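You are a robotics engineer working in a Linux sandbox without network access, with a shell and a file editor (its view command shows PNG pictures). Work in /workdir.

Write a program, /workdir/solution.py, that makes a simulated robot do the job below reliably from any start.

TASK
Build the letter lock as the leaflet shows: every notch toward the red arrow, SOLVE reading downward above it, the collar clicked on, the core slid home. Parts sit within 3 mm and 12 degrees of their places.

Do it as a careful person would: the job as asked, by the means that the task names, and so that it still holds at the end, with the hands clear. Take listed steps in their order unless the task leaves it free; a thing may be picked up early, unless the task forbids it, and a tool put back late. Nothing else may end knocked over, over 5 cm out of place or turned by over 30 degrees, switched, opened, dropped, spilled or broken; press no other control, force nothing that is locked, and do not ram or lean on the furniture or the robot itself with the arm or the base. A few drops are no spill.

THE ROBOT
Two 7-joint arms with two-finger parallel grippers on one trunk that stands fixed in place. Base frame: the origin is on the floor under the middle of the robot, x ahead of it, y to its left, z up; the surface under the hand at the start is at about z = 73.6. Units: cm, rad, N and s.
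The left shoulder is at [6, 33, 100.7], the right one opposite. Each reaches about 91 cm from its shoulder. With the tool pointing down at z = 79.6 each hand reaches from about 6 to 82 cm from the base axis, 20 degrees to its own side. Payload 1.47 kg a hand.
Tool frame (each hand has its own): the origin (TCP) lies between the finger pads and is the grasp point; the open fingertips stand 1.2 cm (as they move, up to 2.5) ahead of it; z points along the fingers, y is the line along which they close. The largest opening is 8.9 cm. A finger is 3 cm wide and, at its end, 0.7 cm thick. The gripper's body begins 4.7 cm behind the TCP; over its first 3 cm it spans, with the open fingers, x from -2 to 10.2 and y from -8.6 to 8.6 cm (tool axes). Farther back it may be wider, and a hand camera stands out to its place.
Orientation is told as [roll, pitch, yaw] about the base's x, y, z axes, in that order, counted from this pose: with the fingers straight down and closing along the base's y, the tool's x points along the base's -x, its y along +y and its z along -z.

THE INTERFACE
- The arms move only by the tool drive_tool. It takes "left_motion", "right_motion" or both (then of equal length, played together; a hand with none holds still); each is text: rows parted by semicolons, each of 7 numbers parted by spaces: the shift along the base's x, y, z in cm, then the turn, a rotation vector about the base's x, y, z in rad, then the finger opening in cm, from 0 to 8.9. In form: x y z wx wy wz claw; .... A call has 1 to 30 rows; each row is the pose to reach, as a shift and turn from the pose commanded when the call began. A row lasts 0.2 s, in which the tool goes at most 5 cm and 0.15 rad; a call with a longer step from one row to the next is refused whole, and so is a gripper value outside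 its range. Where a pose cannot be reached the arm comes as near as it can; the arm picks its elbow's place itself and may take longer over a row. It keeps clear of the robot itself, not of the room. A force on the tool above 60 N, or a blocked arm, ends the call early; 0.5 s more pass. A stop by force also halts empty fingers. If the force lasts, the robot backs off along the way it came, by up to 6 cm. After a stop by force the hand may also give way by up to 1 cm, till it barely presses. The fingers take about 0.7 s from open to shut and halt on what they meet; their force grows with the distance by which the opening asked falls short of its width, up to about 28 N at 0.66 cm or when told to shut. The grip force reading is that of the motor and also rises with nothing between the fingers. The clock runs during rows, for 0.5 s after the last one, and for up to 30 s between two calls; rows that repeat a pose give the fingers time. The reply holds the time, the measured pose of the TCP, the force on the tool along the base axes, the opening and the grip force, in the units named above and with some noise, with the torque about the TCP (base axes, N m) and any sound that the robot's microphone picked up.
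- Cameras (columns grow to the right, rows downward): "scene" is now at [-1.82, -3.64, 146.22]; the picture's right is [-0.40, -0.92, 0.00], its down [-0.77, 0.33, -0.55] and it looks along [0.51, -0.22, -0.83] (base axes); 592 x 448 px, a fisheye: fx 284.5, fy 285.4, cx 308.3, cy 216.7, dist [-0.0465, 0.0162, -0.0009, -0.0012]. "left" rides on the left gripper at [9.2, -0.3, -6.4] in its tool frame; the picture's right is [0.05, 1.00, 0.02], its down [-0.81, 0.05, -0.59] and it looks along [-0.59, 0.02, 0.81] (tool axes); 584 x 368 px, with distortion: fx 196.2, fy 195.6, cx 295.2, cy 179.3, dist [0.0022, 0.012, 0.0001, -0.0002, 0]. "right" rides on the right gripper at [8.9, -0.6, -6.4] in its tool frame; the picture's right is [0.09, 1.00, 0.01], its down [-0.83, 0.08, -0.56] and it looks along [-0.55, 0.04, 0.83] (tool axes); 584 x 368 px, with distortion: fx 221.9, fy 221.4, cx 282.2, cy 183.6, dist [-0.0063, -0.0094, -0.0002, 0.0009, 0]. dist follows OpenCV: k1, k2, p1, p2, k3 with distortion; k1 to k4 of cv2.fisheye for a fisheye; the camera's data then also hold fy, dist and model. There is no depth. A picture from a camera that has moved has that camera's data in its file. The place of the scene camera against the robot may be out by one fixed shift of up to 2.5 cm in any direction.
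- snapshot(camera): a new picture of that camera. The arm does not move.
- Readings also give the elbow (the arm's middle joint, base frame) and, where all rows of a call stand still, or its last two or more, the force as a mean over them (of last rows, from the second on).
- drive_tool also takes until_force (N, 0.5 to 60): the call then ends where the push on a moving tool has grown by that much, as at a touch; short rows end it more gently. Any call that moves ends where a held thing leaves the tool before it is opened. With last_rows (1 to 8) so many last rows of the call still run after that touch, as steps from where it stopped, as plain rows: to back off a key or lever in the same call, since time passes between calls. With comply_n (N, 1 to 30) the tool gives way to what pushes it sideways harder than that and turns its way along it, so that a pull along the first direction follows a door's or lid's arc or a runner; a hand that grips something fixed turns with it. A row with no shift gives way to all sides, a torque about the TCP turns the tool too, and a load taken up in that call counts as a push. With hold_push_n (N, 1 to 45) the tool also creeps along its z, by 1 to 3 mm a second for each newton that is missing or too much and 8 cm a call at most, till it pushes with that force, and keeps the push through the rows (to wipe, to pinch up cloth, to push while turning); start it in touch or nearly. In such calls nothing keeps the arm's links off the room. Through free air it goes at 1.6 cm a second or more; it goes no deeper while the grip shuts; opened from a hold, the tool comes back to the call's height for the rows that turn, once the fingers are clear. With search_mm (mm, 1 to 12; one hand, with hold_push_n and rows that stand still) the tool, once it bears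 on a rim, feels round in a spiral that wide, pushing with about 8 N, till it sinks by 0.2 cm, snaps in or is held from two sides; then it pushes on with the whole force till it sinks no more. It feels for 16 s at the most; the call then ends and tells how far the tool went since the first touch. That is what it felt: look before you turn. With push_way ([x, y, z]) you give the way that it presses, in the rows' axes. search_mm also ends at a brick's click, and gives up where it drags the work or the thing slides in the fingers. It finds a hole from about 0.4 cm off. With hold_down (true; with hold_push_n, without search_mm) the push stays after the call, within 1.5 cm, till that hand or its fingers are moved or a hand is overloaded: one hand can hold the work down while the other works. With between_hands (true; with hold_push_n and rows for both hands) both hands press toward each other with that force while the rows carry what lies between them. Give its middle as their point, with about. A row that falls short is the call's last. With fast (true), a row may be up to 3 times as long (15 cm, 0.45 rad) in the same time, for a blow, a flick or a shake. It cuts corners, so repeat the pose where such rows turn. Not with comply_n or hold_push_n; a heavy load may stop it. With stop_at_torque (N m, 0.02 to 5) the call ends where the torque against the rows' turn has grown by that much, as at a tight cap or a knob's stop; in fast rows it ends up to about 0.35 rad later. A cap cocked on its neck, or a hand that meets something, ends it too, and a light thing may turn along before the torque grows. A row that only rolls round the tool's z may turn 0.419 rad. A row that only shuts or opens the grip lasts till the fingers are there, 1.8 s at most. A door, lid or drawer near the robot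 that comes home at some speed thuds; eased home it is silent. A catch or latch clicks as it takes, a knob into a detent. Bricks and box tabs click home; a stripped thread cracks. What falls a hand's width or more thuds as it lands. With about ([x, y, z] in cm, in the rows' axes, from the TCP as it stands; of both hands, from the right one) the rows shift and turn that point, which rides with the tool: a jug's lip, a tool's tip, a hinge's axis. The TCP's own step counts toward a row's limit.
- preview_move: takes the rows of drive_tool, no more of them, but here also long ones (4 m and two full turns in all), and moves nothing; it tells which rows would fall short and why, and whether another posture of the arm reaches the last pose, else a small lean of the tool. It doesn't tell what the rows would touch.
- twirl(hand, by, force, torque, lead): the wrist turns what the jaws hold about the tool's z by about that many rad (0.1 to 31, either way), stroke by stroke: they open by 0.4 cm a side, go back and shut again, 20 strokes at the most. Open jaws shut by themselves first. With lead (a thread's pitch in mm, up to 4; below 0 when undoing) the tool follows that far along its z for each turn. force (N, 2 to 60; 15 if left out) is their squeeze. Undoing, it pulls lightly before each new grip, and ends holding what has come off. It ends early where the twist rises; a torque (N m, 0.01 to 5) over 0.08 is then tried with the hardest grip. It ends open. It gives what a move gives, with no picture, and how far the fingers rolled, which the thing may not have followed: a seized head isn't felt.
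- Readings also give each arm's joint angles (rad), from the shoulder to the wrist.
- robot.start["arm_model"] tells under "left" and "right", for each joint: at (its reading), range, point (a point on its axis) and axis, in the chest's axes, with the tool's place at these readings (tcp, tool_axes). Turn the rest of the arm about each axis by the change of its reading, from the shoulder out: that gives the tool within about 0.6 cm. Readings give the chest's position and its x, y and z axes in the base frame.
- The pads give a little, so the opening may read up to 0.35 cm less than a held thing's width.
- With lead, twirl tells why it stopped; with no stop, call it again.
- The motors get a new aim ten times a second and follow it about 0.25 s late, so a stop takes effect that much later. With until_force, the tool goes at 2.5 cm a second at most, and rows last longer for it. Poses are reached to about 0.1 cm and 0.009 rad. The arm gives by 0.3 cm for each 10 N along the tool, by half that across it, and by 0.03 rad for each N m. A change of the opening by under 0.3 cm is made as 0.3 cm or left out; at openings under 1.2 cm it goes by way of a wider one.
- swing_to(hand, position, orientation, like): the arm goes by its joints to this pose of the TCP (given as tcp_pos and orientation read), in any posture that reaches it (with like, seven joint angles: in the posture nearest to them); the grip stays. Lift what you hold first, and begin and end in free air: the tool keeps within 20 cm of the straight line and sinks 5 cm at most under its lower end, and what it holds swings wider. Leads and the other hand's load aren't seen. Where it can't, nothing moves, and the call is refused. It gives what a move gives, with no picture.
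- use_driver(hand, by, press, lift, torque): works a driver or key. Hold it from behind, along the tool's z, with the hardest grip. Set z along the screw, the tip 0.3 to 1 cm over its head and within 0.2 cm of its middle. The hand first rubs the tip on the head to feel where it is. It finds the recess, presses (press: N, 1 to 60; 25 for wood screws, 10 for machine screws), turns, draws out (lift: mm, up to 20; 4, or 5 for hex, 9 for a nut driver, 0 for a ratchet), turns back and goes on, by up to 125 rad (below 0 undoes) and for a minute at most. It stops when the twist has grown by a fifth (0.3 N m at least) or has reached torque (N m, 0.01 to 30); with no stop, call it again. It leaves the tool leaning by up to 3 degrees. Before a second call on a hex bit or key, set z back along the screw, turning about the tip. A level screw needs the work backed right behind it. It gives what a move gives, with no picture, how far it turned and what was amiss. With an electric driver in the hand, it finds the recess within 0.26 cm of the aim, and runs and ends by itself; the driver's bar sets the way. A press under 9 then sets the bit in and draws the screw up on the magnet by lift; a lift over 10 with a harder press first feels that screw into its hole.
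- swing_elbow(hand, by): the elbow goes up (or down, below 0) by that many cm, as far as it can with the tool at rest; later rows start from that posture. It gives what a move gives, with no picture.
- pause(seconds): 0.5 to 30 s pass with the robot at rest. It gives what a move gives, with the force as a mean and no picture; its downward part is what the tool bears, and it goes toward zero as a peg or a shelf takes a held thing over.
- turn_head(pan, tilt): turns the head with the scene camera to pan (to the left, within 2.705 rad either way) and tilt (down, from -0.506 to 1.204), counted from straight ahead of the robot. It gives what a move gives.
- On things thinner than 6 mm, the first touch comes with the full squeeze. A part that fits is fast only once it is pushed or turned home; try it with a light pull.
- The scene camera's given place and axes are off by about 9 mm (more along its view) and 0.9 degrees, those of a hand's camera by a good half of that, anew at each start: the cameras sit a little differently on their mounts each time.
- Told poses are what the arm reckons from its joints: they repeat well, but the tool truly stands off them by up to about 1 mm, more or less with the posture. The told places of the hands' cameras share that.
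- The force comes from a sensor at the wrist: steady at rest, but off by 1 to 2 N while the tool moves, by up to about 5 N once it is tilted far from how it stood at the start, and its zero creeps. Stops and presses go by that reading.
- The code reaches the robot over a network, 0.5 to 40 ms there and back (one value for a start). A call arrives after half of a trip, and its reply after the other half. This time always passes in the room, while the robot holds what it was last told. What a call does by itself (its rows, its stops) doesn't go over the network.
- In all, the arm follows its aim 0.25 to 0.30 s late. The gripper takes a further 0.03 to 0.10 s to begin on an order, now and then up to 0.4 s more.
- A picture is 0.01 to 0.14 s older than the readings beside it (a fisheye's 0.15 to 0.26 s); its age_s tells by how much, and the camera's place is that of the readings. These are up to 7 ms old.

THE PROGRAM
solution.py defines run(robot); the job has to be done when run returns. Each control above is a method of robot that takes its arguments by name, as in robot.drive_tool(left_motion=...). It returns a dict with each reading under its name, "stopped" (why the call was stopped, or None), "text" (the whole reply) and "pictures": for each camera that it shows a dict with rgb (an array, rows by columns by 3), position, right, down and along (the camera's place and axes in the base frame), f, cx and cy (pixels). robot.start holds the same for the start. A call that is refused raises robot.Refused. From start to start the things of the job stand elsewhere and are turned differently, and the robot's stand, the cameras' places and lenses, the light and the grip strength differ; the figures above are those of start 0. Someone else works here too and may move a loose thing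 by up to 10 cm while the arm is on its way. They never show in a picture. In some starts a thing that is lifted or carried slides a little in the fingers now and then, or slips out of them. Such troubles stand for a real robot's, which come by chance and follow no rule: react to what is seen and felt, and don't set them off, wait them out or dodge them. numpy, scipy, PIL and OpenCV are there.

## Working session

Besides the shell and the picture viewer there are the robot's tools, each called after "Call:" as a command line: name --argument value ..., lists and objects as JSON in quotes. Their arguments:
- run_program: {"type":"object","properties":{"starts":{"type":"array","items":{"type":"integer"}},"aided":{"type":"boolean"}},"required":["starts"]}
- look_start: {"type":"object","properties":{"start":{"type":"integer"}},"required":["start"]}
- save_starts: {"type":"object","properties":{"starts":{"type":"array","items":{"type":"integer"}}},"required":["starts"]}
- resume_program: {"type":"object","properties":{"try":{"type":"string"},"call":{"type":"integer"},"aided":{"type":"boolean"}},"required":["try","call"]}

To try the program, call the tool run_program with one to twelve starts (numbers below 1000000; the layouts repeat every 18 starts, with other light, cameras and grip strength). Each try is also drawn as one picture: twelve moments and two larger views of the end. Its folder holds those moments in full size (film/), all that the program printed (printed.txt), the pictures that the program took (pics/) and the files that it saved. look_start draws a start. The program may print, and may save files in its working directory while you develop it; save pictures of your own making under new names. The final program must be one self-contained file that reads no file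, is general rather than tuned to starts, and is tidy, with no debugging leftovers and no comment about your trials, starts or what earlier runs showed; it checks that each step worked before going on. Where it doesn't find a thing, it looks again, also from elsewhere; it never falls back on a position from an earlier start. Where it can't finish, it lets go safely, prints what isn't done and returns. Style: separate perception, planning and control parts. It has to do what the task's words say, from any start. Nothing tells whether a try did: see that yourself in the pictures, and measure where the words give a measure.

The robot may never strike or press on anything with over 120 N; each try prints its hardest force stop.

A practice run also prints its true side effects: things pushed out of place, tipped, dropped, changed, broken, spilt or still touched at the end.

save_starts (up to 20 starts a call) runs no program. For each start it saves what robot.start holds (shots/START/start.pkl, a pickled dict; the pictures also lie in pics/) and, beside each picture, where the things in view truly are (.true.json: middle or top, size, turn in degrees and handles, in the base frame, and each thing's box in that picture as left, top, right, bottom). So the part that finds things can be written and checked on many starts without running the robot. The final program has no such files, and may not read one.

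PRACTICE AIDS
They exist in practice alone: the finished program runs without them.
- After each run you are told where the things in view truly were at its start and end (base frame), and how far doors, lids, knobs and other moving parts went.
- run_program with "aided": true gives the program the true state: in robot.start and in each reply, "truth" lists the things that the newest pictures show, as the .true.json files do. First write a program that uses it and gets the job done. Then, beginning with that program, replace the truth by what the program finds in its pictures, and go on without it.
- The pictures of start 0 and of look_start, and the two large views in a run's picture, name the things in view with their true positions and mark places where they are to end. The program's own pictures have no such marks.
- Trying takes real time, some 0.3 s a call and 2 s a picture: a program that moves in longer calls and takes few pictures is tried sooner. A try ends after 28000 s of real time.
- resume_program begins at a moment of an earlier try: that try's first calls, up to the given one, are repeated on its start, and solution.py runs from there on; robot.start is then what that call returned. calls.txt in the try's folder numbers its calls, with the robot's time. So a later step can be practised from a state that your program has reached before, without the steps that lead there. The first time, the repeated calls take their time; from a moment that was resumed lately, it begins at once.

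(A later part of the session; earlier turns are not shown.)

```bash
cd /workdir && cp -r src /tmp/src_before && cat > dev/wrap.py <<'EOF'
"""Breaks lines over 100 columns inside brackets, aligned with the opening bracket."""
import glob,io,tokenize,ast,sys
W=100
def brackets(src):
    """yield (row, col, depth, align col, kind) candidate breaks: break BEFORE the token at row,col"""
    stack=[];prev=None;out=[]
    fdepth=0
    for t in tokenize.generate_tokens(io.StringIO(src).readline):
        if t.type in(tokenize.NL,tokenize.NEWLINE,tokenize.COMMENT,tokenize.INDENT,tokenize.DEDENT): continue
        if stack and not fdepth and prev.end[0]==t.start[0]:
            kind=None
            if t.string=='for': kind=0
            elif t.string in('if','else'): kind=1
            elif prev.string==',' and not stack[-1][1]: kind=1
            elif t.string in('and','or'): kind=1.5
            elif t.string in('+','-') and prev.end[1]<t.start[1] and prev.string!=',': kind=2
            elif t.string in('*','@','/') and prev.end[1]<t.start[1] and prev.string!=',': kind=3
            if kind is not None: out.append((t.start[0],t.start[1],len(stack),stack[-1][0],kind))
        if t.type==tokenize.FSTRING_START: fdepth+=1
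        if t.type==tokenize.FSTRING_END: fdepth-=1
        if stack and t.string=='for': stack[-1][1]=True
        if stack and t.string=='in': stack[-1][1]=False
        if t.type==tokenize.OP and not fdepth:
            if t.string in'([{': stack.append([t.end[1],False])
            elif t.string in')]}': stack.pop()
        prev=t
    return out
for f in sorted(glob.glob('/workdir/src/*.py')):
    src=open(f).read(); tree=ast.dump(ast.parse(src)); L=src.split('\n'); i=0
    while i<len(L):
        l=L[i]; i+=1
        if len(l)<=W or l.endswith('# dev'): continue
        C=[c for c in brackets('\n'.join(L)) if c[0]==i]
        top=min((c[2] for c in C),default=0)
        C=[c for c in C if c[2]==top and c[1]-1<=W and c[3]+len(l)-c[1]<=W and c[3]<62]
        opens=sum(l.count(x) for x in'([{')-sum(l.count(x) for x in')]}')
        if not C or opens>0: continue
        c=min(C,key=lambda c:(c[4],abs(c[1]-(c[3]+len(l)-c[1])-15)))
        L[i-1:i]=[l[:c[1]].rstrip(),' '*c[3]+l[c[1]:]]
    new='\n'.join(L); assert ast.dump(ast.parse(new))==tree; open(f,'w').write(new)
EOF
python3 dev/wrap.py; diff -r /tmp/src_before src | grep '^>' | cut -c3-
```

```text
            for corner, side, normal, before in zip(corners, sides, normals,
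                                                    np.roll(normals, 1, 0)):
                    rows.append([*(corner + at * side + height * UP),
                                 *(share * side), *normal, *UP, 0])
            cells = np.rint((points[hidden] + along * rays[hidden] - self.low)
                            / self.cell).astype(int)
    back = [arc(1.565, 15, 164), arc(1.265, 164, 196),
            arc(1.565, 196, 345)] if keyed else [arc(1.57, 15, 345)]
    return edges / (energy + 200 * np.sqrt(energy))[...,
                                                    None], edges / (nearby + grain ** 2)[..., None]
                           ([-1.6, side * (gap / 2 + 0.8), -4.5],
                            [1.6, side * (gap / 2 + 2.4), tip - 4])]
        return (sample(self._edges[0 if raw else 1], 2 * pixels + 0.5)
                * doubled(normals)).sum(-1) / 32000
        along = picture.project(body.outward(self.model
                                             + 0.1 * shape.tangents[shown])) - self.pixels
        table = np.vstack([np.maximum(o.profiles(offsets), -0.2) * o.weights[:, None]
                           for o in outlines])
        step = np.linalg.solve(rates.T * weights @ rates + np.eye(len(moved)),
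                               weights * gaps @ rates - moved)
            image = cv2.remap(rgb, self.enlarged(pixels), None, cv2.INTER_CUBIC,
                              borderMode=cv2.BORDER_REPLICATE)
    return lambda spin: (np.c_[x, y, 0 * x],
                         (inside / inside.sum() - ~inside / (~inside).sum())[:, None])
                found = search(body, [picture],
                               reach * play(0.15, 0.12, 0.001, 0.05 / body.shape.radius))
                                outline.weights
                                * np.maximum(picture.edges_across(pixels, outline.normals), 0)))
                                 (first_body + 3 * i, outline.rates[:, [0, 1, 5]]),
                                 (first_picture + 6 * j, of_camera)):
                  for body, (x, y, spin) in zip(bodies,
                                                step[first_body:first_picture].reshape(-1, 3))]
    return lambda spin: (shape.points[top],
                         doubled((normals @ about_z(spin).T)[:, 1::-1]) * shares / shares.sum())
    return max((body.at(body.pose.spun(spin)) for spin in spins),
               key=lambda turned: merit(turned, pictures, around))
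    for (plane, half), height in product(planes,
                                         {round(2.6 * shape.height) / 2.6 for shape in shapes}):
            low, high = np.maximum(low,
                                   middle - radius - 3.5), np.minimum(high, middle + radius + 3.5)
        view = PlanView(pictures, plane @ Pose([*(low + high) / 2, height * scale]),
                        (high - low) / 2, 7)
                      for score, pose in view.scan(edges, rim_stencil(shape), spins, 16, scale)
                      if score > 0.17]
            if not any(score < 0.7 * rival and other.pose.distance_to(body.pose) < 2
                       for rival, other in hints)]
    starts = [Pose(body.top, turn(0.35 * heading(i * SIXTH)) @ body.pose.R)
              @ Pose(-body.height * UP) for i in range(6)]
            if propped and any(share > 0.55 and body.pose.distance_to(hint.pose) < 2
                               for _, share, body, _ in found):
            body = fit_propped(hint, views,
                               around) if propped else fit(hint, views, loose_play(hint), around)
                odds = (1.3 if body.shape is RING
                        else 1) * (0.8 if propped and body.pose.tilt < 0.12 else 1)
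        if share > 0.9 * SEEN and all(np.linalg.norm((body.top - other.top)[:2]) > 1.8
                                      for other in parts):
    return best_of([part, *(other for other in others if other.pose.distance_to(part.pose) < 3)],
                   pictures, around)
    top, foot = (np.clip(np.arctan2(-z - level, distance), 0, 1.45) / 0.015
                 for level in (height, 0))
    votes = [sample(summed, np.dstack([side, foot])) - sample(summed, np.dstack([side, top]))
             for side in sides]
    votes = sum(column_votes(picture, feet, SHAFT_RADIUS * board.scale, SHAFT * board.scale)
                for picture in pictures)
    narrow = cv2.morphologyEx(red, cv2.MORPH_TOPHAT,
                              cv2.getStructuringElement(cv2.MORPH_ELLIPSE, (15, 15)))
            if all(support(body, views, [stand]) > SEEN
                   for body in (core, replace(core, shape=CORE_HEAD))):
    return view.scan(view.blend(blueness), lambda spin: stencil,
                     np.radians(np.arange(-24, 25, 1)))[0][1].raised(-0.5)
    view = PlanView(pictures, board.pose @ Pose([22, BOARD_HALF[1] * board.scale + 16, 5.5]),
                    (28, 20), 3)
          "O": [[(-8, 43), (-15, 33), (-15, -33), (-8, -43), (8, -43),
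                 (15, -33), (15, 33), (8, 43), (-8, 43)]],
          "S": [[(16, 28), (11, 42), (-11, 42), (-16, 20), (16, -14),
                 (14, -42), (-12, -42), (-15, -21)]],
        pixels_away = np.dstack(np.meshgrid(np.arange(-15, 16) / 55,
                                            np.arange(-15, 16) / 47)) @ sides
    return replace(ring, pose=ring.pose.spun((-face if flipped else face) * SIXTH),
                   upside_down=bool(flipped))
    top, marks, glare = collar.outward(np.insert(circle(2.3), 2, COLLAR.height,
                                                 axis=1)), [0.0], True
    return replace(collar,
                   upside_down=bool(max(marks) < 0.12 and (collar.upside_down or not glare)))
                   and other.pose.p[2] > part.pose.p[2] + 0.3
                   for other in self.lying(SPACER, TUMBLER, RING, COLLAR))
    on_board = [part for part in loose
                if part.pose.tilt < 0.05 and abs(board.inward(part.pose.p)[2]) < 0.3]
    levelled = [part.at(Pose([*part.pose.p[:2], board.pose.p[2]], about_z(part.pose.yaw)))
                for part in on_board]
    bench.loose = levelled + [replace(part, scale=bench.scale)
                              for part in loose if part not in on_board]
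            or find_core(toppled_hints(pictures, bench.board, bench.leaflet),
                         play(0.8, 0.5, 0.1), pictures, bench.stand))
    collar = max((part for part in discs if complete or discs[part] > -0.28),
                 key=discs.get, default=None)
        part, views = replace(disc, shape=COLLAR if disc is collar
                              else SPACER), nearest(pictures, disc, 5)
    moved = fit(moved, nearest(pictures, moved, 4), play(0.6, spin=0.1),
                replace(bench, stand=moved).lock[1:])
    part = turned if merit(turned, pictures,
                           around) > 1.03 * merit(part, pictures, around) else part
    seen = check_turn(seen, views if part.shape is RING else pictures,
                      loose_play(seen, tilt=0.03), around)
                 for x, z in ((0, 0), (0.6, 0), (-0.6, 0), (0, 0.6))
                 for tip in np.linspace(-0.42, 0.42, 13)]
               for (pivot, out, tilt,
                    slid), way in product(rests, bench.stand.pose.yaw + np.arange(12) * SIXTH / 2)
    best = best_of([search(part.at(pose), pictures, freedom, around) for pose in guesses],
                   pictures, around)
                  Step(f"ring {letter}", RING, level + SPACER.height,
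                       -SIXTH * list(GLYPHS).index(letter))]
        return joints is not None and np.all((joints > self.low
                                              + spare) & (joints < self.high - spare))
        return np.hypot(np.maximum(aside, 0),
                        np.maximum(above, 0)) + np.minimum(np.maximum(aside, above), 0)
    return min(((block.distance(balls[:, :3]) - balls[:, 3]).min() for block in blocks),
               default=np.inf)
                  (0, side * (half + 2.7), -7.5, 1.6), (0, side * 3, -6.9, 2.2),
                  (0, side * 2, -10, 3.2),
             *((point, 8) for point in np.linspace(elbow, wrist, 4)),
             *((tool.outward(-z * UP), 10) for z in (6, 20))]
    return [Block(Pose(point), (0, 0, radius), radius)
            for point, radius in [*balls, (shoulder, 14)]]
        return [(0.0, 1.5), (0.25, 1.3), (-0.25, 1.3), (-0.45, 0.9),
                (0.54, 1.3), (-0.75, 0.2), (-0.95, -0.1)]
    leans, rim = ((0.25, 0.5, 0.8, 1.1, 1.3),
                  1.0) if shape is CORE else ((0.2, 0.54, 0.75, 0.95), 0.7)
    return [(0.0, 1.5),
            *((side * lean, rim * np.tan(np.pi / 4 - lean)) for lean in leans for side in (1, -1))]
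    return Pose(tip_level * UP - side * offset * heading(yaw)
                - axes @ [side * 1.5, 0, finger_reach(part.width)], axes)
        way = self.part.pose.R[:,
                               2] if self.part.pose.tilt < 0.7 else unit(UP - closing[2] * closing)
        return [*ground_blocks(self.bench), *thing_blocks(self.bench, without),
                *self.resting[OTHER[hand]]]
        return [Block(Pose(arm.chain.points[1]).raised(-12), (0, 0, 19), 8)
                for arm in self.arms.values()]
                             clearance(chain.forearm_balls(joints), blocks))
                         for tool, joints in postures])
        if any(clearance(hand_balls(tool, gap), blocks) < 0
               for tool in path[::-1]) or chain.posture(last) is None:
        return (max(reach - 52, 34 - reach, 0) / 12) ** 2 + (chain.wrist_turn(tool)
                                                             / 2.7) ** 6 + 2 * (1 + tool.R[2, 2])
                and clearance(balls[balls[:, 3] > 1], blocks) >= spare
                and clearance(swayed, blocks) >= 0
                and self.can_work(pick.hand, first, last, pick.opening,
                                  self.blocks(pick.hand, pick.part)))
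        for part, (lean, offset) in ((part, style) for part in parts
                                     for style in grip_styles(part.shape)):
            slide = release_level(part, grip(part, 0, lean, offset),
                                  step.level) - step.level if step else 0
            style_cost = (4 if part.shape.sides
                          else 7) * abs(lean) + (4 if part.shape is RING else 0.1) * slide
                cost += self.strain(hand, step.pose(self.bench.stand, POST_TOP)
                                    @ pick.held_by) if step else 0
                cost += 3 * sum(old.hand == hand and old.held_by.angle_to(pick.held_by) < 0.3
                                for old in self.tried)
        return [pick for cost, pick in sorted(options, key=lambda option: option[0])
                if cost < 25 + 5 * pick.part.upside_down]
        spots = bench.board.outward([(x, y, 0) for x in range(-depth, min(depth + 1, 10), 3)
                                     for y in range(-length, length + 1, 3)])
        costs = np.hypot(spots[:, 0] - 44,
                         (spots[:, 1] - 8 * SIDE[pick.hand]) / 2) / 4 - np.minimum(room, 8)
        for spot in [spots[i]
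                     for i in np.argsort(costs) if room[i] > 4.5][:15 if wanted_next else 60]:
        parts = [part
                 for part in parts if self.bench.threaded(part.at(part.pose.raised(-1)))] or parts
        neighbours = sorted((other for other in distances if distances[other] < 13),
                            key=distances.get)
        for group, (spare, spread) in product([parts, *([other] for other in neighbours)],
                                              ((1.0, 1.3), (0.3, 1.0), (0.0, 0.6))):
        part = Body(SPACER, step.pose(self.bench.stand, ABOVE_POST + step.shape.height),
                    self.bench.scale)
            astray = np.linalg.norm(places[:, None] - np.linspace(places[0], places[-1], 20),
                                    axis=-1).min(1).max()
            exits = [(gate, straight(arm.aim, arm.joints, gate, spare))
                     for gate in self.gates(hand, arm.aim, arm.gap, load)]
            entries = [(gate, chain.posture(gate))
                       for gate in self.gates(hand, goal, arm.gap, load)]
                if all(can_swing(first[1], last[1], spare + 1.5)
                       for first, last in zip(legs, legs[1:])):
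    tool = Pose([31, side * max(35, 40 + side * board.pose.p[1] if board else 0), 106],
                tool_axes(-side * 1.2))
    for along, way, lean in ((42, -1, -0.35), (24, -1, -0.35), (20, -1, 0.35),
                             (8, -1, -0.2), (2, 1, -0.35), (28, 1, -0.3)):
            x, y, _ = board.pose.outward([-back, side * (along + 15 * twist),
                                          0]) - axes @ CAMERA_PLACE
            stopped = self.rig.call("drive_tool", **{f"{self.hand}_motion": motion},
                                    **options)["stopped"]
            postures = np.linspace(self.joints, joints,
                                   int(np.abs(joints - self.joints).sum() / 0.05) + 2)
        return depth > 0 and bool(self.drive(stroke(self.aim, self.aim.raised(-depth), step),
                                             until_force=force))
        self.post_views = nearest(pictures,
                                  Body(SPACER, Pose(self.bench.stand.top), self.bench.scale), 2)
                    and seen.upside_down == planned.upside_down
                and self.planner.can_pick(pick, 0.0)):
            stop = replace(arm.grip,
                           part=arm.held.at(Pose(stop.part.pose.p, about_z(arm.held.pose.yaw))))
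            tumbler = fit(bench.lock[-1], [picture], play(0.1, 0.1, 0.002, 0.02),
                          [bench.stand, arm.held])
        arm.move(arm.holding_at(step.pose(self.bench.stand, step.level).raised(mouth + 0.9)),
                 step=0.5, limit=TOUCH)
```

```bash
cd /workdir && for f in src/*.py; do awk 'length>100 && !/# dev$/ {print}' $f; done
```

```text
CORE = Shape("core", [Prism([circle(SHAFT_RADIUS)], 0, SHAFT, 0.3), Prism([circle(1.59)], SHAFT, 13.08),
                blocks += [([-1.6, side * (gap / 2 + 0.02), -4.5], [1.6, side * (gap / 2 + 0.8), tip + 0.05]),
        """Pixels moved across each edge per unit of the body's shift, turn and growth in this frame."""
        """The best places for a stencil, as (score, pose).  stencil(spin) gives points and values."""
            scores.append(sum(cv2.filter2D(image[..., i], -1, kernel[..., i], borderType=cv2.BORDER_REPLICATE)
    freedom = np.r_[np.tile([0.4] * 3 + [0.008] * 3, 2), 1.0, 0.03, np.tile([1.0, 1.0, 0.1], len(bodies)),
            rows, of_camera = np.zeros((len(outline.model), len(freedom))), -outline.rates_about(picture.pose)[:, :6]
            for start, block in ((6 * HANDS.index(picture.camera), of_camera), (12, outline.rates[:, [2, 6]]),
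    return np.mean([tint(picture, top) - tint(picture, felt) for picture in nearest(pictures, body, 3)
    best = best_of([fit(body.at(pose), pictures, play(0.4, 0.4, 0.2, 0.15), around) for pose in starts], pictures, around)
    planes += [(edge @ Pose(R=turn([0, -slope, 0])) @ Pose([6, board.pose.inward(leaflet.p)[1], 0]), (14, 26))
    return [pose.spun(spin) @ lying for score, pose in sorted(found, key=lambda entry: -entry[0])[:4] for spin in (0, np.pi)]
    """For each face of the ring, how likely each letter is; larger and closer matches count more."""
        if area < 15 or not picture.shows(corners).all() or any(b.hides(corners, picture.pose.p).any() for b in around):
    """The ring with its x turned to the first letter, and which way up it is, where the letters are clear."""
    """The collar, which is upside down if its red arrow does not show, unless glare may hide that."""
    """All the parts that lie about.  Of the round ones, the greyest is the collar, unless that is missing."""
    parts = [part for part in find_parts([SPACER, TUMBLER, RING, COLLAR], pictures, bench.board, around)
    """The stand near the guessed pose, or None.  The base tells its turn best, the post its place."""
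    """The part between the fingers, where it may have slid, tipped or turned; None if it is gone."""
        seen = best_of([fit(part.at(slip @ part.pose), pictures, freedom, around) for slip in slips], pictures, around)
    """Fits a part that has been dropped onto the post: it lies aslant on its seat or the top, or hangs there."""
    guesses = [(Pose(pivot + out * heading(way), about_z(way) @ turn([0, tilt, 0])) @ Pose([slid, 0, -part.height / 2])).spun(spin)
    """One part's place: the height of its underside on the stand, and its turn against the arrow."""
        return off.p[2] < 0.4 and off.tilt < 0.08 and abs(off.yaw) < (0.07 if self.shape is RING else 0.2)
    """Leans of the tool against the part, each with how far the lowest fingertip corner is off its middle."""
    """How far down the post, toward this level, the hand can take the part without meeting the post."""
            balls, [column(Pose(), POST_RADIUS * part.scale, (POST_TOP - level) * part.scale)]) < 0.25:
        """How awkward a pose is for the arm: stretched, cramped, tilted, or with the wrist wound up."""
        """spare is the room that the gripper's body should have; the fingers need a quarter of it beside them."""
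        """The camera has to see the post, and a ring's letters.  Only rings cannot slide down by themselves."""
        return (not pick.part.upside_down and least_lean < tool_angles(first.R)[1] < 0.7 and level - step.level < most_slide
        """All ways to take one of the parts (and to mount it, if the step is given), easiest first."""
            for hand, yaw in product(HANDS, np.linspace(0, 2 * np.pi, part.shape.sides or 24, endpoint=False)):
        """The easiest way to take one of the parts and mount it, or turn it over, in one go; or None."""
        return next((pick for pick in picks if self.can_pick(pick, spare) and (pick.turns_over or self.can_mount(pick, step))), None)
        """The same grip with the part on a free spot of the board that is handy for the step, or None."""
            for option in sorted(laid, key=lambda option: self.strain(pick.hand, option.tool))[:6 if wanted_next else 12]:
                if self.can_pick(option, 0.1 if pick.turns_over else 0.5) and (not wanted_next or self.direct_pick([option.part], step)):
        """A pick that mounts a part, or else one that brings it, or what is in its way, to a better spot."""
        distances = {other: min(other.pose.distance_to(thing.pose) for thing in (self.bench.stand, *parts))
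        """Legs to the goal, each a pose with the posture to swing to, or with None to go straight."""
            return astray < 18 and places[:, 2].min() > places[[0, -1], 2].min() - 4 and roomy(zip(path, postures), wanted)
            rows = [[*(pose.p - start.p), *Rotation.from_matrix(pose.R @ start.R.T).as_rotvec(), self.opening]
            stopped = self.drive([*(self.chain.forward(posture)[0] for posture in postures[1:]), goal], until_force=BUMP)
SHIFTS = [(0.05 * x, 0.08 * y, 0) for x, y in ((2, 0), (-2, 0), (-1, -1), (1, 1), (-1, 1), (1, -1), (0, 0),
        board, twist, pictures = self.bench.board if self.bench else self.spot_board(), next(self.twists), []
        return sum(step.shape is shape for step in self.to_do) > sum(part.shape is shape for part in self.bench.loose + in_hand)
            if (seen.pose.angle_to(planned.pose) < 0.15 and seen.pose.distance_to(planned.pose) < 0.5
        on_post = self.bench.stand.top[2] - part.outward(part.shape.points)[:, 2].min() if self.bench.threaded(part) else 0
        """Lowers the load as far as the hand can take it; where it catches, feels round for the way."""
            for stop, force, pace in ((max(mouth - 0.6, slide), TOUCH, 0.12), (slide + 0.6, 1.5 * TOUCH, 0.4),
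        """Counts the part on the post as mounted if it sits right, or else as loose, to be taken off again."""
        arm.move(arm.aim.raised(max(stand.top[2] + 1.5 - part.pose.p[2], 0) if step.shape is not CORE else 3.5), step=2.0)
```

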